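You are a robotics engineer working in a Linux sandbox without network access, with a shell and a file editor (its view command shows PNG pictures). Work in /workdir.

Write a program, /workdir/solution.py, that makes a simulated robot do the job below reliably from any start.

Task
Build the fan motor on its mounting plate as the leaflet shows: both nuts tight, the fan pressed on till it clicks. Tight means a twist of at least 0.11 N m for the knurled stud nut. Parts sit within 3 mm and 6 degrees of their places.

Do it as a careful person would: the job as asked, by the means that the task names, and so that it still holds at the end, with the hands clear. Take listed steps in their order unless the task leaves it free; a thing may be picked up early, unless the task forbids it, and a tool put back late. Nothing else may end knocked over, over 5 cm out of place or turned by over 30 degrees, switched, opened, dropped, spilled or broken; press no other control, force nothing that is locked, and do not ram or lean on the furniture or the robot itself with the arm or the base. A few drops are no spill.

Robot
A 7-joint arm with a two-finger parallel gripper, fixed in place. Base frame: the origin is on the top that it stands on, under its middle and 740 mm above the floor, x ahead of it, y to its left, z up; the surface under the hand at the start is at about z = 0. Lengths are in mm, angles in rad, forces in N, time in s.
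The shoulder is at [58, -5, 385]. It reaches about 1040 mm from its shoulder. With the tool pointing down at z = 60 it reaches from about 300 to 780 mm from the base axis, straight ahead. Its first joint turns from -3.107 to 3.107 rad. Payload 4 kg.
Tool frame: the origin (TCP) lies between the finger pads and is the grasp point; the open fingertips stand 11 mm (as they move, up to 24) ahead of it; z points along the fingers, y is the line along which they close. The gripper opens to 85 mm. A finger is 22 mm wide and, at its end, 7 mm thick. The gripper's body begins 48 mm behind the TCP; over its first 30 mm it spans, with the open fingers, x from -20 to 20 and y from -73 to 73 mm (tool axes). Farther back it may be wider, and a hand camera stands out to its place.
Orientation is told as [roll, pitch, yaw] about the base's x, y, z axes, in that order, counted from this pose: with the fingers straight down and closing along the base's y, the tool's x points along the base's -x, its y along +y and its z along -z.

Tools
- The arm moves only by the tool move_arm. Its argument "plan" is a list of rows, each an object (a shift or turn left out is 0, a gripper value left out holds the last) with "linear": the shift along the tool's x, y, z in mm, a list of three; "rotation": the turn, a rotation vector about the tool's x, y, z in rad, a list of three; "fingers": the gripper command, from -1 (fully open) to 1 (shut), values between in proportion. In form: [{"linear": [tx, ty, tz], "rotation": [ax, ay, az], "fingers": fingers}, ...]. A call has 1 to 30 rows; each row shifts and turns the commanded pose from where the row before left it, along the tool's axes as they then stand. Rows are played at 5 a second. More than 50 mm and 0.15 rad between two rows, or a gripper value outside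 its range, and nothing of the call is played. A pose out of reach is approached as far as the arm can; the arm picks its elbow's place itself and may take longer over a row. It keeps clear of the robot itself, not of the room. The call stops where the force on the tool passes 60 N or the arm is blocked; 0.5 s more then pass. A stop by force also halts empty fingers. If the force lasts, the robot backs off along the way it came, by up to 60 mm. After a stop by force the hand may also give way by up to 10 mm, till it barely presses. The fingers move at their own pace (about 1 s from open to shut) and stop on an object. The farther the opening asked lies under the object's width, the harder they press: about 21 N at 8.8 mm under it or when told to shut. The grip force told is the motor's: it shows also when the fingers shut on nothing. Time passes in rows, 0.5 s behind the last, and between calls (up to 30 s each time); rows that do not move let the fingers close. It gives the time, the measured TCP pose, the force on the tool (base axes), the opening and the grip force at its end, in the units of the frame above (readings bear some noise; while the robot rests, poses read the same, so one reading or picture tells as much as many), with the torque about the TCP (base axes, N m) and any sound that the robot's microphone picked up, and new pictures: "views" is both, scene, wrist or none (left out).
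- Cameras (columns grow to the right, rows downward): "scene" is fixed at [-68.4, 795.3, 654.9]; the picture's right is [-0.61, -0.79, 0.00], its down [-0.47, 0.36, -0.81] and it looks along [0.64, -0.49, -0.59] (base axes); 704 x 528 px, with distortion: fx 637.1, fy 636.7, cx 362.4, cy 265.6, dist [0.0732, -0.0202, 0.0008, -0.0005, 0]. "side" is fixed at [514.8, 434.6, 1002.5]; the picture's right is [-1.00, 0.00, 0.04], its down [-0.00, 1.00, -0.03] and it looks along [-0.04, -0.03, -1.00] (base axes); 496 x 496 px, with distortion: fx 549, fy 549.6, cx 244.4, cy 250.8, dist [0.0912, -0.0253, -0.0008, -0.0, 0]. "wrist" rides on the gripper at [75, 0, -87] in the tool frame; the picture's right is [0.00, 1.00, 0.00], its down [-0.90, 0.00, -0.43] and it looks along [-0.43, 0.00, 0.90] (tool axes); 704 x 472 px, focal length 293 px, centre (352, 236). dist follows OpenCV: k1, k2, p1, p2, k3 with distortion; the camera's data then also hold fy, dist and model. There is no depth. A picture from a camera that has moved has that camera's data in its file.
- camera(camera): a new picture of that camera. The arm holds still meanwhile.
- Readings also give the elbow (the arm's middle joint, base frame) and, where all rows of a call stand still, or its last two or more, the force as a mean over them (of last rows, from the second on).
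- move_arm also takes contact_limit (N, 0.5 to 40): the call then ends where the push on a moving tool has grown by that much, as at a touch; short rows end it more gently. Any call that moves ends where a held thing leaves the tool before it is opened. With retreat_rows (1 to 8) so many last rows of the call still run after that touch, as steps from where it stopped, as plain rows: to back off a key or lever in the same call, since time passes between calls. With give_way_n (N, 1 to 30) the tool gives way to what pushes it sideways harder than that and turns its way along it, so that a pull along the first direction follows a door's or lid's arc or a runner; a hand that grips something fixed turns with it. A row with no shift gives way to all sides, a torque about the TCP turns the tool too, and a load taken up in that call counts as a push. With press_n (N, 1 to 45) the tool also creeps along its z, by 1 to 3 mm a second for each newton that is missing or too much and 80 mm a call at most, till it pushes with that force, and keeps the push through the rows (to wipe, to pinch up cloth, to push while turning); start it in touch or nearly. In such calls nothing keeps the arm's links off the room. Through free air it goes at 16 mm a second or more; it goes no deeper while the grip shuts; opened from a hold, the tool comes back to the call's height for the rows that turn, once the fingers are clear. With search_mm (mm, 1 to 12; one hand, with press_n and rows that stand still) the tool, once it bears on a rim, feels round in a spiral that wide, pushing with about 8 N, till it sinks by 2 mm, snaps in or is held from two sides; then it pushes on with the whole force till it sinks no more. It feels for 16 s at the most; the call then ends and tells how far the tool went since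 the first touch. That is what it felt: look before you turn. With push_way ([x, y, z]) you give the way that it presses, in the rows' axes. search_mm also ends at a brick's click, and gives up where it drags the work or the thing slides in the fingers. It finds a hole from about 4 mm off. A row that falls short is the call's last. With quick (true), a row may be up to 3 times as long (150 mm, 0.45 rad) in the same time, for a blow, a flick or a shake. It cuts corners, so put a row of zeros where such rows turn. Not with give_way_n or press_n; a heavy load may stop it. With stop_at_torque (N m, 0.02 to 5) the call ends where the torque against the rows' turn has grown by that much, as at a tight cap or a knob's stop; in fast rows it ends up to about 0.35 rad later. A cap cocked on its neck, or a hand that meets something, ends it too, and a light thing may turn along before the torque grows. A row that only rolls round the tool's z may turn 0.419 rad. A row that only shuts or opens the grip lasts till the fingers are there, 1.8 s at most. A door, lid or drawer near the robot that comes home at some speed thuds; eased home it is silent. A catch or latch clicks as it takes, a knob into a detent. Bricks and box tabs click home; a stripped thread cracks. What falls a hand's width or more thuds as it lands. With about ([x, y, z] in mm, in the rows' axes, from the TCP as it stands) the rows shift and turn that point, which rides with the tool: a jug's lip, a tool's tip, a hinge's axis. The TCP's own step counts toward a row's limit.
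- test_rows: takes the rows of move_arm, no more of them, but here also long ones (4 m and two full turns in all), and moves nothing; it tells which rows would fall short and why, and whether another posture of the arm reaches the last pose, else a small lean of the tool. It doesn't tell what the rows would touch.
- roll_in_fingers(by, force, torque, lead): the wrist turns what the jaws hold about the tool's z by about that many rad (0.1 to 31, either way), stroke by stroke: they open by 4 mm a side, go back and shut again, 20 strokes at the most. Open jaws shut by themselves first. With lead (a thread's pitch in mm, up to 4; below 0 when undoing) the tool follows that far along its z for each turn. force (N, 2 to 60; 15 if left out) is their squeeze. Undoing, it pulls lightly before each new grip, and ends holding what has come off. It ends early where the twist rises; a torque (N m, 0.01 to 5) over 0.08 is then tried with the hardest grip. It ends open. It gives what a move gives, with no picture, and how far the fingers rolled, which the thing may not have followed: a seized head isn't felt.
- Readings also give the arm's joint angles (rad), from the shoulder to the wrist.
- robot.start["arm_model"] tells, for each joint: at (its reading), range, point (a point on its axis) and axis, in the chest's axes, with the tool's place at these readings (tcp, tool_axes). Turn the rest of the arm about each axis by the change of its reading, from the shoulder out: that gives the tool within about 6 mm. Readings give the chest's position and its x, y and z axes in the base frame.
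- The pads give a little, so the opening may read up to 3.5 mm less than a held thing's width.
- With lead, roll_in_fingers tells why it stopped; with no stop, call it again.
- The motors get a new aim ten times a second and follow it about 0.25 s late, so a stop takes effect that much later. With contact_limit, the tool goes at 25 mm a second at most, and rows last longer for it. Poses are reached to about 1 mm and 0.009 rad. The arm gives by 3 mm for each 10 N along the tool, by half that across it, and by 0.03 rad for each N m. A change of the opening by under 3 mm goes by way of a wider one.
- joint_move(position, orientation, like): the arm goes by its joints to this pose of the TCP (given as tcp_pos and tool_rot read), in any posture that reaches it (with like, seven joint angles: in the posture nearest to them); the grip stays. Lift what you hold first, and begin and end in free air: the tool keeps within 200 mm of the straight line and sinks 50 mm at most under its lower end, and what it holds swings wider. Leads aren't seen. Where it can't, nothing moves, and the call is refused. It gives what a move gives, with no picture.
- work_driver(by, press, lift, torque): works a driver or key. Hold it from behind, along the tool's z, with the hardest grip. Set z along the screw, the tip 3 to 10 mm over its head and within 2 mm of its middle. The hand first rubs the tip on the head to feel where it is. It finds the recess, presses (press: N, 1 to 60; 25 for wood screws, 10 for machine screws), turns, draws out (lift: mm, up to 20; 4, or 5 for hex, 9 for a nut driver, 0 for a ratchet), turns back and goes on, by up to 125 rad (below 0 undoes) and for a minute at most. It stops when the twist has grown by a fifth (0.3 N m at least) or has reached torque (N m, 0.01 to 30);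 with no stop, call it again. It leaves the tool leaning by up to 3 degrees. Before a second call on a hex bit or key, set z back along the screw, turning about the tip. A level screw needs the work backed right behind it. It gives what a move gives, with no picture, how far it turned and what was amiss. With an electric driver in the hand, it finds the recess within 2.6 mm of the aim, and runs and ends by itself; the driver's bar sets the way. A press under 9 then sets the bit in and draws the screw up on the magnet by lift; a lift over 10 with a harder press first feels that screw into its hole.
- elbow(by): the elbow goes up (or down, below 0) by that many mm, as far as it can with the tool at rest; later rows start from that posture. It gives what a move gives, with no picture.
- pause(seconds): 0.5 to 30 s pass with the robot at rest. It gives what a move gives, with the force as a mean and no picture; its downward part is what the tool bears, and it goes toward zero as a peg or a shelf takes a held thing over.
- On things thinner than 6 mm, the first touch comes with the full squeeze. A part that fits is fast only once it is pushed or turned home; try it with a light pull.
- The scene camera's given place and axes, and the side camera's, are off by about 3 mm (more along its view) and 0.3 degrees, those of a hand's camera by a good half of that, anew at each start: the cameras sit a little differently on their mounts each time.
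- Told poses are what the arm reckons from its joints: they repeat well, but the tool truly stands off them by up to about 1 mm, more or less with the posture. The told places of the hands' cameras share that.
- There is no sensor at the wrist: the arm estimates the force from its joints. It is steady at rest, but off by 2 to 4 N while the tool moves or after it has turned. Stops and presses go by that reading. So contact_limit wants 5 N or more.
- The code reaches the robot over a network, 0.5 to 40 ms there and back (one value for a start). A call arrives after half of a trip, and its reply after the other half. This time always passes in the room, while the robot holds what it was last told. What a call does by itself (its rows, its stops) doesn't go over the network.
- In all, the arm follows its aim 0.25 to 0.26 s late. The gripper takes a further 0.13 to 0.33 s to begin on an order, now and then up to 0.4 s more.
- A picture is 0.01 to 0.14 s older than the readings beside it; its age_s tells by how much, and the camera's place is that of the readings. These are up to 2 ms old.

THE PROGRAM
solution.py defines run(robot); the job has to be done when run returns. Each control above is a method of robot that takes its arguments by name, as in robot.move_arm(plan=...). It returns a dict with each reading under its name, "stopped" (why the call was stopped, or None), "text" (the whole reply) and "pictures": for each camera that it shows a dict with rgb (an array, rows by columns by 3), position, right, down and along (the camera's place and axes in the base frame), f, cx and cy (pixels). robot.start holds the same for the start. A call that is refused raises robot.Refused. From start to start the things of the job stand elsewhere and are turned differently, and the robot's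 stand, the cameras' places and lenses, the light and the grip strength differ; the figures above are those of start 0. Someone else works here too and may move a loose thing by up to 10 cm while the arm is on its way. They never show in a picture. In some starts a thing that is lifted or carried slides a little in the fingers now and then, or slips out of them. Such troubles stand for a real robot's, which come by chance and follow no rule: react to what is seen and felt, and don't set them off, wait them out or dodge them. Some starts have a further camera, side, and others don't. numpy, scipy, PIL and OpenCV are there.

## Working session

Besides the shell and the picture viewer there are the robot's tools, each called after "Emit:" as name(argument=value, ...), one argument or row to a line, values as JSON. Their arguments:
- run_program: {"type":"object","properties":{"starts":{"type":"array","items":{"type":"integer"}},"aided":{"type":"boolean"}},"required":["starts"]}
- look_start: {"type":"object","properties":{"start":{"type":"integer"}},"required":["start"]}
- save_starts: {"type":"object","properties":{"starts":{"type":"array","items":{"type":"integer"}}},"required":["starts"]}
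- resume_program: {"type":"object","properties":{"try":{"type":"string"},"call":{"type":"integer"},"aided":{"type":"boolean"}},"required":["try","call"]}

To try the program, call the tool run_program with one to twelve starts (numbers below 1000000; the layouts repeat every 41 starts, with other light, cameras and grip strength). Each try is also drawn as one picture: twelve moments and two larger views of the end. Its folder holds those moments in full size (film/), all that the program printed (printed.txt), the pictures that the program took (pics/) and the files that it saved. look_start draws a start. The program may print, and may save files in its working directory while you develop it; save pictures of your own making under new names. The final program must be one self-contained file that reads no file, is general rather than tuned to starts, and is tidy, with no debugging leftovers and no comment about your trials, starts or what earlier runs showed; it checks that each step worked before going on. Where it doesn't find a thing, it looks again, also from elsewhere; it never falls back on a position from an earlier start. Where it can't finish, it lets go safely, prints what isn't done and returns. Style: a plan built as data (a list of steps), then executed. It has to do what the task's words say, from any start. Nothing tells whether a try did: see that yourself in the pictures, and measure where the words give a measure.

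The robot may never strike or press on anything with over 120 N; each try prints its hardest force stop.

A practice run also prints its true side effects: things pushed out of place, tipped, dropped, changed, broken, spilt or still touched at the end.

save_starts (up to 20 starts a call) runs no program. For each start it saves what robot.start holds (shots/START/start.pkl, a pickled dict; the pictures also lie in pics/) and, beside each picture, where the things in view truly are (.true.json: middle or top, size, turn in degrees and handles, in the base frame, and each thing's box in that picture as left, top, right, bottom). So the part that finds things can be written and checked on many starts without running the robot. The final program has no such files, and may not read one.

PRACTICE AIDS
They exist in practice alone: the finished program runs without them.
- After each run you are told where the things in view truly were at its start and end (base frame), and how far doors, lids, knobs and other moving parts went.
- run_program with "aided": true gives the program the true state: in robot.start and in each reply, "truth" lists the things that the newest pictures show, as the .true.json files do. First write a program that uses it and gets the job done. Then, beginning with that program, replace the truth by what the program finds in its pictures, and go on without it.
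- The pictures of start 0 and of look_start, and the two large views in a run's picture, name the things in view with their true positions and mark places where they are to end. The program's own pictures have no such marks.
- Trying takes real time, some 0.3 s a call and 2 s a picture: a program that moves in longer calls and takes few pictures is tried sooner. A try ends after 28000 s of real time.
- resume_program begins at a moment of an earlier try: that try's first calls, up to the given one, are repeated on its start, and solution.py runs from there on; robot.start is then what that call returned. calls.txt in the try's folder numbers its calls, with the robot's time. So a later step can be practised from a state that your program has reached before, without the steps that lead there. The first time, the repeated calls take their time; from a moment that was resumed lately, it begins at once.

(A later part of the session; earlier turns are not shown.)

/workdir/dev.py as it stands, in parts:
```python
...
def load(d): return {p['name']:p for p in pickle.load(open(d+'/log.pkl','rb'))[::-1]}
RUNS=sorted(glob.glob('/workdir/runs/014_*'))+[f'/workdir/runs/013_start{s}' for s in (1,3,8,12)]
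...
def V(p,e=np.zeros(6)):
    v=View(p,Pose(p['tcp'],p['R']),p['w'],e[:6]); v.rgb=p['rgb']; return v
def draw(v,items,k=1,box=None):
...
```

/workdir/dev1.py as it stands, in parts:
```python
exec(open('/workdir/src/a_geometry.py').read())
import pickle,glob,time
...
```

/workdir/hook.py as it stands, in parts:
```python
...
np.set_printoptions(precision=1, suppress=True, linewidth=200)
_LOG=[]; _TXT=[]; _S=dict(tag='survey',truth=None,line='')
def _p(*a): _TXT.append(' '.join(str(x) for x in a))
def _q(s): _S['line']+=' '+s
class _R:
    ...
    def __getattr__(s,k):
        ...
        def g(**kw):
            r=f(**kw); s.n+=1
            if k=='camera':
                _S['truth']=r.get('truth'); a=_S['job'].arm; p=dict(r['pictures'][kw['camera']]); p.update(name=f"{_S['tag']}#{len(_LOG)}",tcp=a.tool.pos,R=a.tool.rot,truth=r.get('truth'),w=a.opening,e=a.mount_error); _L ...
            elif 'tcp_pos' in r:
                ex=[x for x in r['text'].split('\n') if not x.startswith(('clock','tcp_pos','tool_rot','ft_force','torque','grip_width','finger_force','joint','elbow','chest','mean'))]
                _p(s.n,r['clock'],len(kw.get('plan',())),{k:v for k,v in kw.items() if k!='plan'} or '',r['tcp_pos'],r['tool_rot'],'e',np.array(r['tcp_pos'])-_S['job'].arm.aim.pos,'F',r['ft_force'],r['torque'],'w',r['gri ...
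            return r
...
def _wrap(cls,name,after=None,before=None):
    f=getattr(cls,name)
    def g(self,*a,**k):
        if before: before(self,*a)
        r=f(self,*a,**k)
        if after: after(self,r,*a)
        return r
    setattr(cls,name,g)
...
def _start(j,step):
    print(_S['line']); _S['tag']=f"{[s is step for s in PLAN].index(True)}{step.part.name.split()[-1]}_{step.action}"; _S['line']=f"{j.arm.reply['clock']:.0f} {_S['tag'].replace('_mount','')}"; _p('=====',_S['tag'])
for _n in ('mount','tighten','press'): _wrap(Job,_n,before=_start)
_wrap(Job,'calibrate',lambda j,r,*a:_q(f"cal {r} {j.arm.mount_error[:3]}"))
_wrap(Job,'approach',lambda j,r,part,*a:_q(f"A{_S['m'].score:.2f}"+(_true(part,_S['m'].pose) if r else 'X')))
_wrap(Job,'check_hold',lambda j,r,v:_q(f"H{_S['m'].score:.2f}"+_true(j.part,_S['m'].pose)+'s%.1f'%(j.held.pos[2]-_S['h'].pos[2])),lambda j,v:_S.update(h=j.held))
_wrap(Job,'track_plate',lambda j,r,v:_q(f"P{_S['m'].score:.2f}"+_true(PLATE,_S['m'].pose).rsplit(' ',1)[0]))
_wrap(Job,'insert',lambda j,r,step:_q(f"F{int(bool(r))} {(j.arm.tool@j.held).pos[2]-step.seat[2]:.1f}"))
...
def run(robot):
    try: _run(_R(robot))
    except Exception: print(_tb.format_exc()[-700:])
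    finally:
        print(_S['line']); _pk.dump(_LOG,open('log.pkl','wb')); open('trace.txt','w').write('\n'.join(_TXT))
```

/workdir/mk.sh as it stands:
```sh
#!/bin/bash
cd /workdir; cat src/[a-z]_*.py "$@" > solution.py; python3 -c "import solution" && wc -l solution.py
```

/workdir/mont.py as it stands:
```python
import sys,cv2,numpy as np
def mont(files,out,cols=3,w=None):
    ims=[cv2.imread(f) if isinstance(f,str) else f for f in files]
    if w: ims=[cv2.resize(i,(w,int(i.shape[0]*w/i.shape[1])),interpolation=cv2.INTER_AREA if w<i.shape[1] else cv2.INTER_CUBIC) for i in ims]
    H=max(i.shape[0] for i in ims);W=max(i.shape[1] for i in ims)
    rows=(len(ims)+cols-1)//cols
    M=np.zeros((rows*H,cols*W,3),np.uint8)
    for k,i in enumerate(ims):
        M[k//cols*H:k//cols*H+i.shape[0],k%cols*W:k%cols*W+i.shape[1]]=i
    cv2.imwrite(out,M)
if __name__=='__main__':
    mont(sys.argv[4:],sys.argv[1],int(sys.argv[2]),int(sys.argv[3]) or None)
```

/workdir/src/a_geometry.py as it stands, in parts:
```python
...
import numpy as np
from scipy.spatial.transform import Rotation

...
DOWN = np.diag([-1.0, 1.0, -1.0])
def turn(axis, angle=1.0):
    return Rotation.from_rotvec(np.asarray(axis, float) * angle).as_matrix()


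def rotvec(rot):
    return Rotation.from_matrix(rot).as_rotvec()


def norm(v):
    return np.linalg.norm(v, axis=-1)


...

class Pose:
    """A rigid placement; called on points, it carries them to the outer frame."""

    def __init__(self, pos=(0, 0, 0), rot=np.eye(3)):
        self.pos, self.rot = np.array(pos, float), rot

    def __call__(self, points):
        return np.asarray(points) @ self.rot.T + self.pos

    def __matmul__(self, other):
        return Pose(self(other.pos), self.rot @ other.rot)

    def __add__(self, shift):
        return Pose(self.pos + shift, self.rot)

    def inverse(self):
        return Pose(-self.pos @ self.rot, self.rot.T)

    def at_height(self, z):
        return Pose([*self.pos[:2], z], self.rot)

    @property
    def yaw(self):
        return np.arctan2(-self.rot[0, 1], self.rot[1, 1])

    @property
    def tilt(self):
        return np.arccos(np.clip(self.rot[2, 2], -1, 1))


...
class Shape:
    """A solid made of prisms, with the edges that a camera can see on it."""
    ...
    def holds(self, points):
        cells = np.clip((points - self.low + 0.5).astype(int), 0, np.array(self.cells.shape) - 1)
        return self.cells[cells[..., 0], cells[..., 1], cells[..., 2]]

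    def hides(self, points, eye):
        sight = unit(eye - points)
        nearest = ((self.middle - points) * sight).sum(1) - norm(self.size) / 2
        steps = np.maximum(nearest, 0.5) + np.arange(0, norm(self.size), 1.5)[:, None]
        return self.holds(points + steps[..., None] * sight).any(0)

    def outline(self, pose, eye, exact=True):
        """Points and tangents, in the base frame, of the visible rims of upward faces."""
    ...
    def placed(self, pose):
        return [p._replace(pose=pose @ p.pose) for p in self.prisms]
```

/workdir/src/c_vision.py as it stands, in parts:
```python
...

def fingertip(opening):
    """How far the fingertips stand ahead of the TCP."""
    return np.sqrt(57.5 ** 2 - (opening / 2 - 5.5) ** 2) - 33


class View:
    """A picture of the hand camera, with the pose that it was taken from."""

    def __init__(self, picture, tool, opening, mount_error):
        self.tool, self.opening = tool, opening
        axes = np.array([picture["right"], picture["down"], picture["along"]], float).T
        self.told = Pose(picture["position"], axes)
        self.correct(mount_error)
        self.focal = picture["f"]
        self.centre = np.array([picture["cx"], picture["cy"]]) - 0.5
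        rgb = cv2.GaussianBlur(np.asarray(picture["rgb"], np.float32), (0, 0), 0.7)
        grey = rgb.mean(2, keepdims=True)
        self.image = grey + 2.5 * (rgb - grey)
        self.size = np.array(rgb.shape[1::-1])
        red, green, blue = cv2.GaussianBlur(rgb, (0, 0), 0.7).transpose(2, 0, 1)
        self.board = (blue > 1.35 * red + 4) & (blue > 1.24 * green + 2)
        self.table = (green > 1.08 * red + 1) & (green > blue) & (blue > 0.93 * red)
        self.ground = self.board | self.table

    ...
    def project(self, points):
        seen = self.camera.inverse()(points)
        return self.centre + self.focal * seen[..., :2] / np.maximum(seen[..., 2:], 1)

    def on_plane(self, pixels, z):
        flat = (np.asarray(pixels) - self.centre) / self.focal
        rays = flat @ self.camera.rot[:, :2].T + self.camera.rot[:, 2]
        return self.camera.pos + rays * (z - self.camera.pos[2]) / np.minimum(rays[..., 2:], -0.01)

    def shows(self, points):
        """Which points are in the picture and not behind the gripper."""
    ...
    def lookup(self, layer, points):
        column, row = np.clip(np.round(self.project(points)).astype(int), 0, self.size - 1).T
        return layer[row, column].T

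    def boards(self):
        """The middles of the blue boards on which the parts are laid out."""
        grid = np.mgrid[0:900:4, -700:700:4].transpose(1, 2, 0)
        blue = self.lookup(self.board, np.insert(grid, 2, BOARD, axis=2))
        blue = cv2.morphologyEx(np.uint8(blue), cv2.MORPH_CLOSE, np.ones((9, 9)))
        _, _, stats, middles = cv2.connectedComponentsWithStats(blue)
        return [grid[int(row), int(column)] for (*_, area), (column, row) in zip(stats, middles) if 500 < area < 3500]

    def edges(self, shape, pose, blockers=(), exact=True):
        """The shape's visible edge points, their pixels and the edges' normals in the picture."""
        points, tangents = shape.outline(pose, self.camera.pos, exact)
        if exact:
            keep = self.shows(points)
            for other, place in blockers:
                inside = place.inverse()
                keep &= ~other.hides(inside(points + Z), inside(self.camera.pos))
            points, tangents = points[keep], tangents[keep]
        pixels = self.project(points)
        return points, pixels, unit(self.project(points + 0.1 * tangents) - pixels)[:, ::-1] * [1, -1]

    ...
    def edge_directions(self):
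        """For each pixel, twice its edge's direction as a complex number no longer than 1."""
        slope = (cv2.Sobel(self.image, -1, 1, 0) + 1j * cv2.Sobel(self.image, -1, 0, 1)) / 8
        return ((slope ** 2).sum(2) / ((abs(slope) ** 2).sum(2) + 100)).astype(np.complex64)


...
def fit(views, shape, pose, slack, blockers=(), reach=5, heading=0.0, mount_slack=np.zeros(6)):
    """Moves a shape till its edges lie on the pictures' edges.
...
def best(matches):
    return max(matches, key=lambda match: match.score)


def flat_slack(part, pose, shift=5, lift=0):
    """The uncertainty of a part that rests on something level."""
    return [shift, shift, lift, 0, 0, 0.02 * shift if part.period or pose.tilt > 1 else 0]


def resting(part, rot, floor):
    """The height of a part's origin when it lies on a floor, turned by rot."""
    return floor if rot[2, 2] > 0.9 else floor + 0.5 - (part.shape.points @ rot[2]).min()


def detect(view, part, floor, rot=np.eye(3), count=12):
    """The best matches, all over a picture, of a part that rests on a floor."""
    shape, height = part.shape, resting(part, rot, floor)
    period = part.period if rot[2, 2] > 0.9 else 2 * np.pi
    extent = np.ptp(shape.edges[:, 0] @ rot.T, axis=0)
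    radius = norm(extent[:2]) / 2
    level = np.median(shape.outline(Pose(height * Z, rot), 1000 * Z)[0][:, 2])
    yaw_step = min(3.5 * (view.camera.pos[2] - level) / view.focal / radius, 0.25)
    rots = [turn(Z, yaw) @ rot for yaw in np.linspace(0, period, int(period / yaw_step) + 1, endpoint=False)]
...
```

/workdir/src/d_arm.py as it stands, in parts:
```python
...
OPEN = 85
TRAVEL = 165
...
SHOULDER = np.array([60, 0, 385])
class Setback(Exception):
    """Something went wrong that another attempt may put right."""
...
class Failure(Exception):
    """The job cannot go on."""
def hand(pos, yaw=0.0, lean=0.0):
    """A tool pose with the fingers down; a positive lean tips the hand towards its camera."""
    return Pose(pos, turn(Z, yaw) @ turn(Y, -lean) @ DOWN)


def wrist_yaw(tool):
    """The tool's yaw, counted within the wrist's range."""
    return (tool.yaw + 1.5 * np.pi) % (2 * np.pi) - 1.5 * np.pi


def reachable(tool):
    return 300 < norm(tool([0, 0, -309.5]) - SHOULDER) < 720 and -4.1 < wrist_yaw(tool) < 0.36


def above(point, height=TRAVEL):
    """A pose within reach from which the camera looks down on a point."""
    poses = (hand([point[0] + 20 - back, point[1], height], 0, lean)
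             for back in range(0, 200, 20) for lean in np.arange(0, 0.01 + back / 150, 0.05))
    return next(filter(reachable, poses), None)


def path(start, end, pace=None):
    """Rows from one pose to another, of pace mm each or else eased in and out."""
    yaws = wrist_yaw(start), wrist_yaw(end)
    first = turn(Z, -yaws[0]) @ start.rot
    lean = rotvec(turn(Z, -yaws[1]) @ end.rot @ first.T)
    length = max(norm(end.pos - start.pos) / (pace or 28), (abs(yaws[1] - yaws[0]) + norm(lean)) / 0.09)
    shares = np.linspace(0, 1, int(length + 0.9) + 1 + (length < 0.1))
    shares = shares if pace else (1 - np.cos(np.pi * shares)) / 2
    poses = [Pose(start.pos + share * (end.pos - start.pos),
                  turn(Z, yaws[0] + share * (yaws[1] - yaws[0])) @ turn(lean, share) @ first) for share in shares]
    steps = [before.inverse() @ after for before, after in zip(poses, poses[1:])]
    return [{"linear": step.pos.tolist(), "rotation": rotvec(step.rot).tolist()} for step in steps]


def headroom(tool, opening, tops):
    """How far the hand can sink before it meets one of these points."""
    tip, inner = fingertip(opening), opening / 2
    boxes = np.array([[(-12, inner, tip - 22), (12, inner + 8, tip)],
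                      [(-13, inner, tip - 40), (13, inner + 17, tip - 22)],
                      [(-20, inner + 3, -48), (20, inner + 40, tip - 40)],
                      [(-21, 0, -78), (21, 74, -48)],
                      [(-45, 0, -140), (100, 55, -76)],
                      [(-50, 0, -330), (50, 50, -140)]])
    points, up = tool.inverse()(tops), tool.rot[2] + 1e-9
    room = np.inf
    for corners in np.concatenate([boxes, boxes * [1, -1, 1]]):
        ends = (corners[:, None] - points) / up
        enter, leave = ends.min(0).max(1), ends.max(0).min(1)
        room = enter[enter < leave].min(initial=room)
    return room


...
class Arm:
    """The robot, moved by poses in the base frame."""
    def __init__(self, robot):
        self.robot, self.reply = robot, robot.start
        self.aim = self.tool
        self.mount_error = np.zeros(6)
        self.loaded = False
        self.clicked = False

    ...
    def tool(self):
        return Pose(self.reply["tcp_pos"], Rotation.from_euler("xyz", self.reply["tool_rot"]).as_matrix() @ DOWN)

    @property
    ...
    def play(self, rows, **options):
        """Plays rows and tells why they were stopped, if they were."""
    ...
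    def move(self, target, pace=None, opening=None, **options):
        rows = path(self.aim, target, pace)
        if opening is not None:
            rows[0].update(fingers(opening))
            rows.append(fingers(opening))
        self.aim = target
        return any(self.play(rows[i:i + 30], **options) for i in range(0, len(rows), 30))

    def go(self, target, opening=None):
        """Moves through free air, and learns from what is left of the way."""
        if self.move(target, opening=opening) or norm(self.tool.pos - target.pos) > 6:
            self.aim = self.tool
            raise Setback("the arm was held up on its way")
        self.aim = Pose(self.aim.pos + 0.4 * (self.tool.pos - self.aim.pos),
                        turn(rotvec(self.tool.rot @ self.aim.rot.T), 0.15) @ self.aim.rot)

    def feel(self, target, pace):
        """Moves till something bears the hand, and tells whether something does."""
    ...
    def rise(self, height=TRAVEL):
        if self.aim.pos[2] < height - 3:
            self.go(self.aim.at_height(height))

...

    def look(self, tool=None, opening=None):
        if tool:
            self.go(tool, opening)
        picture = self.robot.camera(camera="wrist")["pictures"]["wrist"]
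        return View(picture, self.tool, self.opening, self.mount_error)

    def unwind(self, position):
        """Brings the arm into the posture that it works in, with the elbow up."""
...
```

```bash
cd /workdir && python3 - <<'E'
p='/workdir/src/a_geometry.py'; s=open(p).read()
s=s.replace("from scipy.spatial","from scipy import ndimage\nfrom scipy.spatial")
s=s.replace('''class Pose:''','''def grid(middle, reach, step, z):
    """A level square of points."""
    flat = np.mgrid[-reach:reach:step, -reach:reach:step].transpose(1, 2, 0) + np.asarray(middle[:2], float)
    return np.insert(flat, 2, z, axis=2)


class Pose:''')
open(p,'w').write(s)

p='/workdir/src/c_vision.py'; s=open(p).read()
s=s.replace('''def fingertip(opening):''','''CAMERA = Pose([75.05, 0, -87.35], turn(Y, -0.4447) @ turn(Z, np.pi / 2))


def fingertip(opening):''')
s=s.replace('''    def __init__(self, picture, tool, opening, mount_error):
        self.tool, self.opening = tool, opening
''','''    def __init__(self, picture, opening=85, mount_error=np.zeros(6)):
''')
s=s.replace('''        self.told = Pose(picture["position"], axes)
''','''        self.told = Pose(picture["position"], turn(rotvec(axes)))
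        self.tool, self.opening = self.told @ CAMERA.inverse(), opening
''')
a=s.index('    def boards(self)'); b=s.index('    def edges(self')
s=s[:a]+'''    def boards(self):
        """The middles of the blue boards on which the parts are laid out."""
        floor = grid((400, 0), 700, 4, BOARD)
        labels, count = ndimage.label(ndimage.binary_closing(self.lookup(self.board, floor), np.ones((9, 9))))
        patches = (floor[labels == label] for label in range(1, count + 1))
        return [patch.mean(0) for patch in patches if 500 < len(patch) < 3500]

    def surroundings(self):
        """Points of a steep bank that stands in for the leaflet and all else that isn't bench."""
        floor = grid(self.camera.pos, 500, 6, TABLE)
        other = ndimage.binary_opening(~self.lookup(self.ground, floor), np.ones((3, 3)))
        labels, _ = ndimage.label(other)
        other &= np.bincount(labels.ravel())[labels] > 1500
        floor[..., 2] = 12 * ndimage.distance_transform_edt(ndimage.binary_closing(other, np.ones((5, 5))))
        return floor[(floor[..., 2] > 0) & (floor[..., 2] < 280)]

'''+s[b:]
a=s.index('def detect(')
s=s[:a]+'''def detect(view, part, floor, allowed, rot=np.eye(3), count=14):
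    """The best matches, all over a picture, of a part that rests on a floor, at allowed places."""
    shape, height = part.shape, resting(part, rot, floor)
    period = part.period if rot[2, 2] > 0.9 else np.pi * (2 - part.reversible)
    extent = np.ptp(shape.edges[:, 0] @ rot.T, axis=0)[:2]
    level = np.median(shape.outline(Pose(height * Z, rot), 1000 * Z)[0][:, 2])
    yaw_step = min(7 * (view.camera.pos[2] - level) / view.focal / norm(extent), 0.25)
    rots = [turn(Z, yaw) @ rot for yaw in np.linspace(0, period, int(period / yaw_step) + 1, endpoint=False)]
    directions = view.edge_directions().ravel()
    tile = 48 if norm(extent) > 45 else 20
    shifts = np.mgrid[0:tile:2, 0:tile:2].reshape(2, -1).T - tile // 2

    def under(pixel, rot):
        return Pose(view.on_plane(pixel, level) - rot @ shape.middle, rot).at_height(height)

    found = []
    for column, row in np.mgrid[0:view.size[0]:tile, 0:int(0.7 * view.size[1]):tile].reshape(2, -1).T:
        middle = np.array([column, row]) + tile // 2
        if np.count_nonzero(~view.ground[row:row + tile, column:column + tile]) < 8:
            continue
        for trial in rots:
            _, pixels, normals = view.edges(shape, under(middle, trial), exact=False)
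            some = slice(None, None, len(pixels) // 70 + 1)
            index = (np.round(pixels[some]).astype(int) @ [1, view.size[0]]) + (shifts @ [1, view.size[0]])[:, None]
            scores = (directions.take(index, mode="clip") @ (normals[some] @ [1, -1j]) ** 2).real / index.shape[1]
            found.append((scores.max(), middle + shifts[scores.argmax()], trial))

    guesses = []
    for _, pixel, trial in sorted(found, key=lambda f: -f[0])[:60 * count]:
        pose = under(pixel, trial)
        known = any(norm(pose.pos - p.pos) < 8 and norm(pose.rot[0] - p.rot[0]) < 0.4 for p in guesses)
        if not known and len(guesses) < count and allowed(pose(shape.middle)):
            guesses += [pose] * bool(view.shows(pose(shape.edges[:, 0])).mean() > 0.7)
    distinct = []
    for match in sorted((fit([view], shape, p, flat_slack(part, p), reach=4) for p in guesses), key=lambda m: -m.score):
        if all(norm(match.pose(shape.middle) - m.pose(shape.middle)) > 0.8 * extent.min() for m in distinct):
            distinct.append(match)
    return distinct


'''
open(p,'w').write(s)

p='/workdir/src/d_arm.py'; s=open(p).read()
s=s.replace('''    return 300 < norm(tool([0, 0, -309.5]) - SHOULDER) < 720 and -4.1 < wrist_yaw(tool) < 0.36
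''','''    bearing = np.arctan2(tool.pos[1], tool.pos[0])
    return 300 < norm(tool([0, 0, -309.5]) - SHOULDER) < 720 and -4.7 < wrist_yaw(tool) - bearing < 0.02
''')
s=s.replace("(12, inner + 8, tip)","(12, inner + 7.5, tip)")
s=s.replace('''        self.robot, self.reply = robot, robot.start
        self.aim = self.tool
''','''        self.robot, self.reply = robot, robot.start
        self.bias, self.pictures = np.zeros(6), 0
        self.aim = self.tool
''')
s=s.replace('''        return Pose(self.reply["tcp_pos"], Rotation.from_euler("xyz", self.reply["tool_rot"]).as_matrix() @ DOWN)
''','''        """The tool's reading, brought into line with the told places of the hand camera."""
        rot = Rotation.from_euler("xyz", self.reply["tool_rot"]).as_matrix() @ DOWN
        return Pose(self.reply["tcp_pos"] + self.bias[:3], turn(self.bias[3:]) @ rot)
''')
s=s.replace('''        picture = self.robot.camera(camera="wrist")["pictures"]["wrist"]
        return View(picture, self.tool, self.opening, self.mount_error)
''','''        view = View(self.robot.camera(camera="wrist")["pictures"]["wrist"], self.opening, self.mount_error)
        self.pictures += 1
        self.bias += np.r_[view.tool.pos - self.tool.pos, rotvec(view.tool.rot @ self.tool.rot.T)] / self.pictures
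        return view

    def can_reach(self, *targets):
        poses = [self.aim] + [p for a, b in zip((self.aim, *targets), targets) for p in way(a, b, (0.3, 0.6, 1))]
        return "fall short" not in self.robot.test_rows(plan=rows_along(poses))["text"]
''')
a=s.index('def path('); b=s.index('def headroom')
s=s[:a]+'''def way(start, end, shares):
    """Poses between two poses; the wrist turns the way round that stays within its range."""
    first, last = (turn(Z, -wrist_yaw(tool)) @ tool.rot for tool in (start, end))
    swing, lean = wrist_yaw(end) - wrist_yaw(start), rotvec(last @ first.T)
    return [Pose(start.pos + share * (end.pos - start.pos),
                 turn(Z, wrist_yaw(start) + share * swing) @ turn(lean, share) @ first) for share in shares]


def rows_along(poses):
    steps = [before.inverse() @ after for before, after in zip(poses, poses[1:])]
    return [{"linear": step.pos.tolist(), "rotation": rotvec(step.rot).tolist()} for step in steps]


def path(start, end, pace=None):
    """Rows from one pose to another, of pace mm each or else eased in and out."""
    angle = sum(norm(row["rotation"]) for row in rows_along(way(start, end, np.linspace(0, 1, 9))))
    count = int(np.ceil(max(norm(end.pos - start.pos) / (pace or 28), angle / 0.085, 1 if pace else 3)))
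    shares = np.linspace(0, 1, count + 1)
    return rows_along(way(start, end, shares if pace else (1 - np.cos(np.pi * shares)) / 2))


'''+s[b:]
open(p,'w').write(s)
p='/workdir/dev.py'; s=open(p).read()
s=s.replace("View(p,Pose(p['tcp'],p['R']),p['w'],e[:6])","View(p,p['w'],e[:6])"); open(p,'w').write(s)
E
cat > src/e_job.py <<'E'
# ---------------------------------------------------------------- finding things

SEEN = 0.5
LEANS = sorted([*np.arange(-0.4, 0.41, 0.02), 0.5, 0.65, -0.5, -0.65, -0.9], key=abs)


def grip_for(part, pose):
    return part.fallen if pose.tilt > 1 else part.grip


def turned_over(part, pose):
    return pose @ Pose(2 * part.shape.middle[2] * Z, turn(X, np.pi))


def slant(part, held):
    """The angle between the fingers and the downward axis of a part held at this pose."""
    along = -held.rot[2, 2]
    return np.arccos(np.clip(abs(along) if part.reversible else along, -1, 1))


def grasp_on(point, width, floor, yaw, lean):
    """The tool pose that has the pads' lower end on a point, with the fingertips off the floor."""
    tool = hand(point, yaw, lean) @ Pose([-10 * np.sin(lean), 0, 4 - fingertip(width)])
    return tool + max(0, floor + 1.5 - tool([11 * np.sign(lean), 0, fingertip(width)])[2]) * Z


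class Bench:
    """What is known of the plate and the loose parts, and the looking that keeps it up to date."""

    def __init__(self, arm):
        self.arm = arm
        self.motor = PLATE.shape
        self.plate = self.surroundings = None
        self.boards = []
        self.sighted = {}

    def survey(self):
        """Finds the plate and the parts from high up, beginning where the scene camera shows the boards."""
        arm = self.arm
        boards = View(arm.robot.start["pictures"]["scene"]).boards()
        spots = [np.mean(boards, axis=0)] if len(boards) == 2 else []
        spots += [520 * turn(Z, bearing)[:, 0] for bearing in (0.6, 1.0, 0.2)]
        arm.unwind([*spots[0][:2], 380])
        for spot in spots:
            overview = arm.look(hand(spot - 25 * Y, -np.pi / 2).at_height(340), OPEN)
            self.boards, self.surroundings = overview.boards(), overview.surroundings()
            matches = detect(overview, PLATE, TABLE, self.on_bench)
            if matches and matches[0].score > 0.4 and self.calibrate(overview, matches[0].pose):
                views = [arm.look(tool) for tool in (above(spot, 200) for spot in self.boards) if tool]
                for part in {step.part.name: step.part for step in PLAN}.values():
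                    self.note(part, [m for view in views for m in detect(view, part, part.stock, self.in_sight(view))])
                return
            arm.rise(340)
        raise Failure("the mounting plate is not to be seen")

    def calibrate(self, overview, plate):
        """Looks at the plate from three sides, for its place and for how the camera sits on the hand."""
        middle = plate(PLATE.shape.middle)
        views = [self.arm.look(hand(middle + 15 * turn(Z, yaw)[:, 0], yaw).at_height(150))
                 for yaw in (-np.pi / 2, -np.pi, 0)]
        for reach in (12, 5):
            score, plate = fit([*views, overview], PLATE.shape, plate, [10, 10, 0.7, 0, 0, 0.2], reach=reach,
                               mount_slack=[2, 2, 3, 0.003, 0.003, 0.003])
        if score > SEEN:
            self.plate, self.arm.mount_error = plate, overview.mount_error
        return score > SEEN

    def on_bench(self, point):
        return norm(self.surroundings[:, :2] - point[:2]).min() > 6 and above(point) is not None

    def on_plate(self, point):
        return PLATE.shape.holds(self.plate.inverse()([*point[:2], PLATE_TOP / 2]))

    def in_sight(self, view):
        """A test for places on the bench that the motor doesn't hide in this view."""
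        inside = self.plate.inverse()
        return lambda point: self.on_bench(point) and not self.motor.hides(inside([point]), inside(view.camera.pos))[0]

    def track_plate(self, view, load=()):
        """Follows the plate, which is loose, in a new picture, and tells whether it is still near its place."""
        match = fit([view], PLATE.shape, self.plate, [3, 3, 0, 0, 0, 0.02], [(self.motor, self.plate), *load], reach=6)
        if match.score > 0.45:
            self.plate = match.pose
        return match.score > 0.45

    def find_plate(self):
        """Looks for the plate round where it last stood."""
        middle = Pose(PLATE.shape.middle)
        for tool in self.lookouts(self.plate(middle.pos), 260):
            self.arm.rise(260)
            view = self.arm.look(tool)
            matches = [fit([view], self.motor, match.pose @ middle @ Pose(rot=turn(Z, yaw)) @ middle.inverse(),
                           flat_slack(PLATE, match.pose))
                       for match in detect(view, PLATE, self.plate.pos[2], self.on_bench)[:3]
                       for yaw in np.arange(4) * np.pi / 2]
            if matches and best(matches).score > 0.45:
                self.plate = best(matches).pose
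                return
        raise Failure("the mounting plate is no longer to be seen")

    def lookouts(self, first, height):
        """Poses for searching the bench, beginning at a point."""
        known = sorted([*self.boards, self.plate.pos], key=lambda spot: norm(spot - first))
        farther = [spot + shift for shift in ((-70, 90, 0), (90, -40, 0)) for spot in known]
        return [above(spot, height) for spot in (first, *known, *farther) if self.on_bench(spot)]

    def note(self, part, matches):
        """Keeps the likely places of a part: the sure ones first, and those by their distance from the plate."""
        self.sighted[part.name] = [(part, m.pose) for m in sorted(
            matches, key=lambda m: (min(-round(m.score, 1), 0) if m.score < 0.62 else -1, norm(m.pose.pos - self.plate.pos)))
            if m.score > 0.45]

    def sightings(self, part):
        """Yields places where a part may be: first the one known, then those from new pictures."""
        if self.sighted[part.name]:
            yield self.sighted[part.name].pop(0)[1]
        for tool in self.lookouts(self.arm.tool.pos, 200):
            self.arm.rise()
            view = self.arm.look(tool, OPEN)
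            self.note(part, [self.settle([view], part, match.pose) for grip in (part.grip, part.fallen) if grip
                             for match in detect(view, part, BOARD, self.in_sight(view), grip.rot)[:6]])
            while self.sighted[part.name]:
                yield self.sighted[part.name].pop(0)[1]

    def settle(self, views, part, pose):
        """Fits a part on whichever floor suits the views best."""
        sight = views[-1].camera.pos - pose(part.shape.middle)
        floors = {PLATE_TOP} if self.on_plate(pose(part.shape.middle)) else {part.stock, BOARD, TABLE}
        guesses = [pose + sight / sight[2] * (resting(part, pose.rot, floor) - pose.pos[2]) for floor in floors]
        return best(fit(views, part.shape, guess @ Pose(x * X), flat_slack(part, pose), [(self.motor, self.plate)])
                    for guess in guesses for x in ((0, -2, 2) if part is COIL else (0,)))

    def clutter(self, view, part, pose, floor):
        """Points over whatever lies round a part."""
        points = grid(pose(part.shape.middle), 70, 2, floor)
        inside = pose.inverse()
        own = part.shape.hides(inside(points.reshape(-1, 3)), inside(view.camera.pos)).reshape(points.shape[:2])
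        taken = ~view.lookup(view.ground if floor > TABLE + 3 else view.table, points)
        return points[ndimage.binary_opening(taken & ~ndimage.binary_dilation(own, iterations=2))] + 12 * Z

    def choose_grasp(self, part, pose, view):
        """The grasp that has room, is in reach and holds the part nearest to upright; None if there is none."""
        grip = grip_for(part, pose)
        floor = min(pose(part.shape.points)[:, 2].min() - 0.4, PLATE_TOP if self.on_plate(pose.pos) else BOARD)
        any_way = part.period < np.pi and grip is part.grip
        yaws = np.arange(12) * np.pi / 6 if any_way else Pose(rot=pose.rot @ grip.rot.T).yaw + np.array([0, np.pi])
        tools = [grasp_on(pose(grip.point), grip.width, floor, yaw, lean) for yaw in yaws for lean in LEANS]
        rotors = [ROTOR.shape.tops(place) for _, place in self.sighted[ROTOR.name][:1] if part is not ROTOR]
        motor, tall = self.motor.tops(self.plate), np.concatenate([self.surroundings, *rotors])
        clutter, opening = self.clutter(view, part, pose, floor), grip.width + 10

        def cost(tool):
            return (10 * slant(part, tool.inverse() @ pose) + 0.3 * abs(wrist_yaw(tool))
                    + 12 * (headroom(tool, opening, tall) < 0)
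                    + 4 * (headroom(tool, opening, clutter) < 0) + (headroom(tool, opening + 8, clutter) < 0))

        return next((tool for tool in sorted(filter(reachable, tools), key=cost)
                     if headroom(tool, opening, motor) > -1 and self.arm.can_reach(tool + 100 * Z, tool)), None)

    def approach(self, part, pose):
        """Brings the open fingers over a sighted part. Gives its pose and the grasp, or None if it isn't there."""
        arm = self.arm
        arm.rise()
        far = arm.look(above(pose(part.shape.middle)), OPEN)
        score, pose = self.settle([far], part, pose)
        grasp = score > SEEN and self.choose_grasp(part, pose, far)
        if not grasp:
            return None
        self.hover(part, pose, grasp)
        score, pose = self.settle([arm.look(), far], part, pose)
        grasp = score > SEEN and self.choose_grasp(part, pose, far)
        if not grasp:
            return None
        self.hover(part, pose, grasp)
        return pose, grasp

    def hover(self, part, pose, grasp):
        grip = grip_for(part, pose)
        over = grasp + (pose(part.shape.points)[:, 2].max() - pose(grip.point)[2] + 14) * Z
        if norm(over.pos - self.arm.aim.pos) > 15 or norm(rotvec(over.rot @ self.arm.aim.rot.T)) > 0.1:
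            self.arm.rise()
            self.arm.go(over.at_height(max(over.pos[2], 150)), grip.width + 10)
        self.arm.go(over, grip.width + 10)

    def free_spot(self):
        """The middle of the widest bare stretch of table near the plate."""
        self.arm.rise(240)
        view = self.arm.look(above(self.plate.pos, 240))
        floor = grid(self.plate.pos, 260, 5, TABLE)
        room = 5 * ndimage.distance_transform_edt(ndimage.binary_closing(view.lookup(view.table, floor)) & view.shows(floor))
        merit = np.minimum(room, 75) - 0.1 * norm(floor - self.plate.pos)
        spots = floor.reshape(-1, 3)[np.argsort(-merit.ravel())]
        return next(spot for spot in spots if reachable(hand(spot * 1.08 + 50 * Z)))


# ---------------------------------------------------------------- the job

ATTEMPTS = 8
STROKE = 1.56
NUT_SQUEEZE = 30


class Job:
    def __init__(self, robot):
        self.arm = Arm(robot)
        self.bench = Bench(self.arm)
        self.part = self.held = None

    def pick(self, part):
        arm = self.arm
        found = next(filter(None, (self.bench.approach(part, pose) for pose in self.bench.sightings(part))), None)
        if not found:
            raise Failure(f"no {part.name} is to be seen where the hand can take it")
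        pose, grasp = found
        grip = grip_for(part, pose)
        arm.feel(grasp, 5)
        if arm.tool.pos[2] > grasp.pos[2] + 3:
            raise Setback("the fingers met something beside the part")
        arm.grip(0)
        if abs(arm.opening - grip.width) > 2:
            arm.grip(min(arm.opening + 10, OPEN))
            raise Setback("the fingers did not close on the part as they should")
        held = arm.tool.inverse() @ pose
        if part.period >= np.pi or grip is part.fallen:
            across = held.rot @ grip.rot[1]
            squared = turn(np.cross(across, Y), np.sign(across[1])) @ held.rot
        else:
            squared = held.rot
        arm.loaded, self.part, self.held = True, part, Pose(held(grip.point) * [1, 0, 1] - squared @ grip.point, squared)
        arm.move(grasp + 25 * Z, pace=5)
        arm.rise(SHAFT_TOP + 14 + norm(self.held.pos))

    def check_hold(self, view):
        """Sees how the held part sits in the fingers, in which it may have slid."""
        pose = view.tool @ self.held
        slack = [0.15, 1, 5, 0, 0, 0.01 * bool(self.part.period)]
        score, pose = best(fit([view], self.part.shape, pose + slide * Z, slack, heading=view.tool.yaw, reach=4)
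                           for slide in (0, -3, -6, -9))
        if score > 0.4:
            self.held = view.tool.inverse() @ pose

    def placing(self, targets, liked_yaw):
        """The best tool pose that has the held part at one of these poses, and how far above it the hand must stop."""
        tops = self.bench.motor.tops(self.bench.plate)
        tools = filter(reachable, (target @ self.held.inverse() for target in targets))
        options = [(tool, max(0, -headroom(tool, self.arm.opening, tops))) for tool in tools]
        options.sort(key=lambda option: option[1] + 3 * abs(wrist_yaw(option[0]) - liked_yaw))
        return next((option for option in options if self.arm.can_reach(option[0] + 100 * Z, option[0])), (None, 0))

    def insert(self, step):
        """Lowers the held part to its seat and lets go; tells whether it was felt to rest there."""
        arm, bench, part = self.arm, self.bench, step.part
        seats = [bench.plate @ Pose(step.seat, turn(Z, yaw)) for yaw in np.arange(0, 6.28, part.period or np.pi / 18)]
        goal, short = self.placing(seats, bench.plate.yaw - np.pi * (part is NUT))
        seat = bench.plate.inverse() @ goal @ self.held

        def at(height):
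            return bench.plate @ seat.at_height(height) @ self.held.inverse()

        top = max(*step.entries, STUD_TOP)
        arm.go(at(SHAFT_TOP + 14))
        view = arm.look(at(top + 14))
        self.check_hold(view)
        if not bench.track_plate(view, [(part.shape, view.tool @ self.held)]):
            bench.find_plate()
            raise Setback("the plate has moved")
        for height in (top + 9, top + 6):
            arm.go(at(height))
        for entry in step.entries:
            arm.feel(at(entry + 3), 4)
            arm.move(at(entry - 4), pace=1)
            if arm.tool.pos[2] > arm.aim.pos[2] + 2.3:
                arm.move(at(entry + 0.5), pace=5)
                arm.search()
                seat = seat + (bench.plate.inverse()((arm.tool @ self.held).pos) - seat.pos)
                if seat.pos[2] > entry - 3:
                    raise Setback("the part does not go onto its place")
                break
        if arm.aim.pos[2] > at(step.seat[2] + short + 4).pos[2]:
            arm.feel(at(step.seat[2] + short + 4), 4)
        if short < 3:
            arm.feel(at(step.seat[2] - 4.5), 1)
        felt = abs(arm.tool.pos[2] - at(step.seat[2]).pos[2]) < 2.2
        arm.let_go()
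        return felt

    def is_seated(self, step):
        """Whether a picture shows the part on its seat."""
        bench, part = self.bench, step.part
        self.arm.rise()
        view = self.arm.look(above(bench.plate(step.seat) - 20 * X, TRAVEL), OPEN)
        if not bench.track_plate(view):
            bench.find_plate()
        seats = [bench.plate @ Pose(step.seat, turn(Z, yaw)) for yaw in np.arange(0, 1.26 if part is FAN else 0.1, 0.1)]
        score, pose = best(fit([view], part.shape, seat, [0.2, 1, 3, 0, 0, 0.05 * bool(part.period)],
                               [(bench.motor, bench.plate)]) for seat in seats)
        return score > SEEN and norm(pose.pos - seats[0].pos) < 3.5

    def mount(self, step):
        arm, bench = self.arm, self.bench
        for _ in range(ATTEMPTS):
            try:
                if not arm.loaded:
                    self.pick(step.part)
                arm.clicked = False
                felt = self.insert(step)
                seated = self.is_seated(step) or felt
            except Setback as setback:
                print(f"Mounting {step.what}: {setback}.")
                seated = False
                if not arm.loaded:
                    bench.sighted[step.part.name] = []
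                    arm.let_go()
                    seated = bench.on_plate(arm.tool.pos) and self.is_seated(step)
                else:
                    arm.rise(SHAFT_TOP + 14 + norm(self.held.pos))
            if seated:
                bench.motor = Shape(*bench.motor.prisms, *step.part.shape.placed(Pose(step.seat)))
                return
        raise Failure("it could not be put on its place")

    def tighten(self, step):
        """Turns a nut in quarter turns till it sinks no more and the fingers slip on it."""
        arm, plate, width = self.arm, self.bench.plate, NUT.grip.width
        nut = plate @ Pose(step.seat) + 5 * Z
        shut = 0
        for turns in range(13):
            place = [*nut.pos[:2], nut.pos[2] + 3 + fingertip(width)]
            start, end = (hand(place, plate.yaw - np.pi + side * STROKE / 2) for side in (1, -1))
            if not turns:
                arm.go(end.at_height(TRAVEL), width + 6)
            views = [arm.look(end), arm.look(start)]
            before = nut.pos[2]
            score, nut = fit(views, NUT.shape, nut + -0.4 * Z, [2, 2, 2, 0, 0, 0], [(PLATE.shape, plate)])
            if turns > 4 and before - nut.pos[2] < 0.3 and nut.pos[2] < step.seat[2] + 2:
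                return arm.rise()
            for stroke in range(4):
                if stroke:
                    arm.play([{"rotation": [0, 0, -STROKE / 4]}] * 4)
                arm.grip(shut)
                if not shut and arm.reply["finger_force"] > NUT_SQUEEZE + 2:
                    shut = width - 8.8 * NUT_SQUEEZE / arm.reply["finger_force"]
                arm.play([{"rotation": [0, 0, STROKE / 4]}] * 4)
                arm.grip(width + 6)
            arm.aim = arm.aim @ Pose(rot=turn(Z, STROKE))
        raise Failure("the nut does not come tight")

    def press(self, step):
        if not self.arm.clicked:
            raise Failure("no click")


def run(robot):
    job = Job(robot)
    job.bench.survey()
    for step in PLAN:
        getattr(job, step.action)(step)
    job.arm.rise(250)
E
python3 - <<'E'
p='/workdir/src/d_arm.py'; s=open(p).read()
s=s.replace('''    def look(self''','''    def search(self):
        """Feels round for the hole with the held part, and lets it sink as far as it will."""
        self.play([{}] * 3, press_n=8, search_mm=3, push_way=(-self.aim.rot[2]).tolist())
        self.aim = self.tool

    def let_go(self):
        """Takes the pressure off, opens a little and draws the fingers up."""
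        self.loaded = False
        self.move(self.aim.at_height(self.tool.pos[2]), pace=5)
        self.grip(max(self.opening + 5, 11))
        self.move(self.aim + 20 * Z, pace=8)
        self.rise()

    def look(self''')
open(p,'w').write(s)
p='/workdir/hook.py'; s=open(p).read()
s=s.replace("_wrap(Job,'calibrate',lambda j,r,*a:_q(f\"cal {r} {j.arm.mount_error[:3]}\"))","_wrap(Bench,'calibrate',lambda j,r,*a:_q(f\"cal {_S['m'].score:.2f} {j.arm.mount_error[:3]} {_S['m'].pose.pos} bias {j.arm.bias[:3]} {j.arm.bias[3:]*1000}\"))")
s=s.replace("_wrap(Job,'approach'","_wrap(Bench,'approach'").replace("_wrap(Job,'track_plate',lambda j,r,v:","_wrap(Bench,'track_plate',lambda j,r,*v:")
s=s.replace("except Exception: print(_tb.format_exc()[-700:])","except Failure as e: print('FAIL',e)\n    except Exception: print(_tb.format_exc()[-500:])")
s=s.replace("    print(_S['line']); _S['tag']","    _SUM.append(_S['line']); _S['tag']").replace("print(_S['line']); _pk","_SUM.append(_S['line']); open('sum.txt','w').write('\\n'.join(_SUM)+'\\n'); _pk").replace("_LOG=[];","_SUM=[]; _LOG=[];")
s=s.replace("e=a.mount_error)","e=a.mount_error,plate=_S['job'].bench.plate and vars(_S['job'].bench.plate),held=_S['job'].held and vars(_S['job'].held))")
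open(p,'w').write(s)
E
./mk.sh hook.py; cat > t5.py <<'E'
from dev import *
ims=[]
for d in RUNS[:12]:
    L=load(d); v=V(L['survey']); S=v.surroundings(); im=v.rgb[:,:,::-1].copy()
    for u,z in zip(v.project(S*[1,1,0]),S[:,2]): cv2.circle(im,tuple(np.int32(u)),1,(0,255-z*.9,255),-1)
    ims.append(im)
mont(ims,'v/a.png',3,520)
E
python3 t5.py
```

```text
1053 solution.py
```

View /workdir/v/a.png

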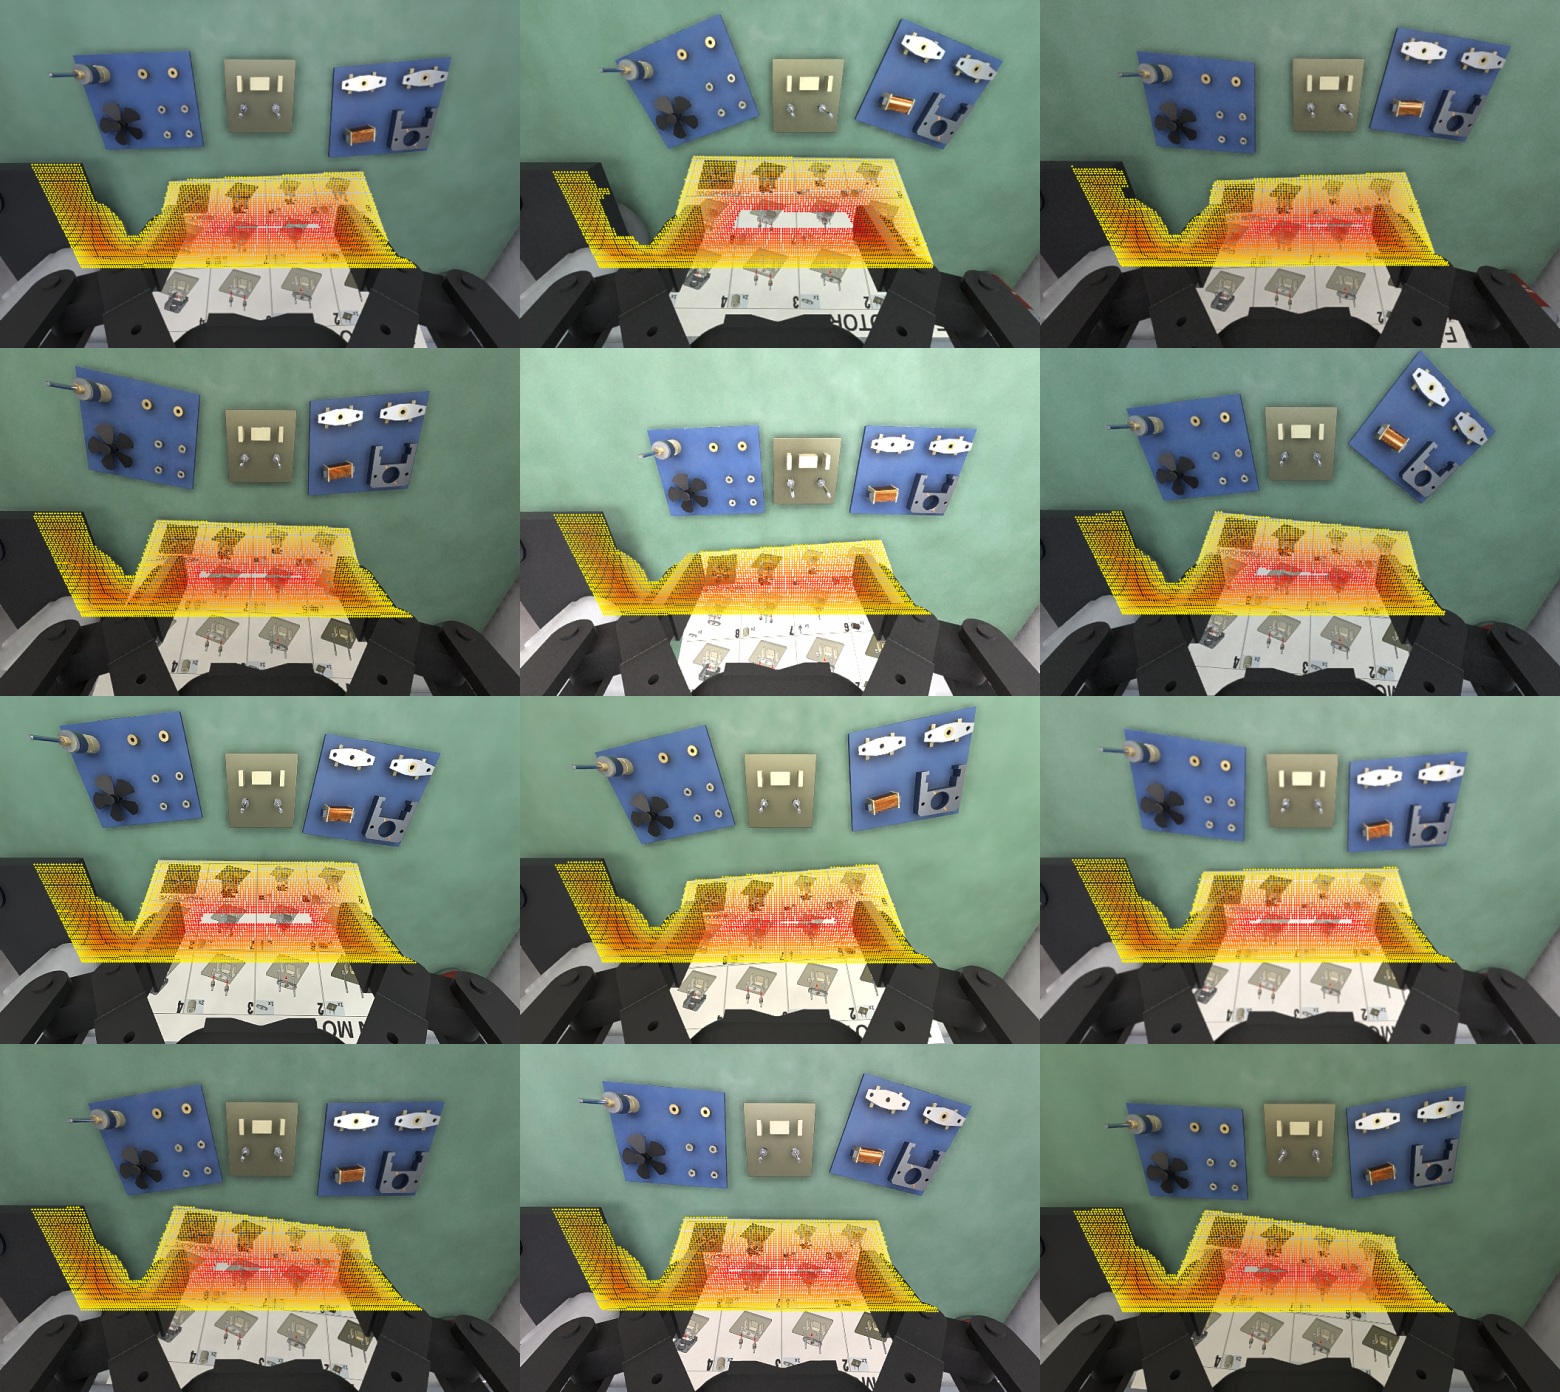

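```bash
cd /workdir && cat > t5.py <<'E'
from dev import *
for d in RUNS:
    L=load(d); rgb=L['survey']['rgb'].astype(float); lf=np.median(rgb[300:400,300:400].reshape(-1,3),0); g=rgb[-25:,320:384].reshape(-1,3).mean(0)
    o=[p['rgb'][-25:,320:384].reshape(-1,3).mean(0) for p in L.values()]; o=np.array([x/x[1] for x in o])
    print(d[-7:],lf/lf[1],g,g/g[1],o.min(0),o.max(0))
o=np.array([pickle.load(open(f'shots/{i}/start.pkl','rb'))['pictures']['wrist']['rgb'][-25:,320:384].reshape(-1,3).mean(0) for i in range(60)]); print(np.sort(o[:,0]/o[:,1])[[0,1,30,-2,-1]],np.sort(o[:,2]/o[:,1])[[0,1,30,-2,-1]])
E
python3 t5.py
```

```text
start10 [1.01 1.   0.98] [40.55 41.36 42.01] [0.98 1.   1.02] [0.86 1.   0.96] [0.98 1.   1.19]
start11 [0.99 1.   0.95] [41.86 44.04 42.88] [0.95 1.   0.97] [0.82 1.   0.92] [0.97 1.   1.13]
start13 [1.02 1.   0.95] [35.65 35.74 34.9 ] [1.   1.   0.98] [0.84 1.   0.93] [1.01 1.   1.13]
start14 [1.03 1.   0.93] [38.36 38.11 36.28] [1.01 1.   0.95] [0.87 1.   0.89] [1.01 1.   1.07]
_start2 [1. 1. 1.] [70.85 69.36 67.87] [1.02 1.   0.98] [0.9  1.   0.94] [1.04 1.   1.11]
start29 [0.99 1.   0.98] [37.79 39.41 39.76] [0.96 1.   1.01] [0.82 1.   0.97] [0.98 1.   1.17]
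start34 [1.01 1.   0.94] [45.85 46.84 45.24] [0.98 1.   0.97] [0.84 1.   0.91] [1.   1.   1.11]
_start4 [1.03 1.   0.93] [53.26 52.97 49.67] [1.01 1.   0.94] [0.89 1.   0.9 ] [1.01 1.   1.07]
_start5 [1.03 1.   0.96] [51.95 51.   49.92] [1.02 1.   0.98] [0.89 1.   0.94] [1.02 1.   1.11]
_start6 [1.02 1.   0.95] [42.3  42.27 40.87] [1.   1.   0.97] [0.88 1.   0.92] [1.03 1.   1.11]
_start7 [1.05 1.   0.96] [48.58 47.42 47.28] [1.02 1.   1.  ] [0.91 1.   0.96] [1.02 1.   1.15]
_start9 [1.03 1.   0.91] [34.53 34.26 31.29] [1.01 1.   0.91] [0.87 1.   0.86] [1.02 1.   1.04]
_start1 [1.02 1.   0.98] [43.74 43.69 43.96] [1.   1.   1.01] [0.85 1.   0.96] [1.   1.   1.16]
_start3 [1.09 1.   0.94] [51.77 47.73 45.68] [1.08 1.   0.96] [0.96 1.   0.9 ] [1.1  1.   1.09]
_start8 [0.95 1.   0.99] [37.06 41.16 41.81] [0.9  1.   1.02] [0.74 1.   0.97] [0.9  1.   1.19]
start12 [1.01 1.   0.96] [41.85 42.17 40.17] [0.99 1.   0.95] [0.84 1.   0.91] [1.   1.   1.11]
[0.81 0.88 0.97 1.07 1.08] [0.9  0.91 0.99 1.05 1.05]
```

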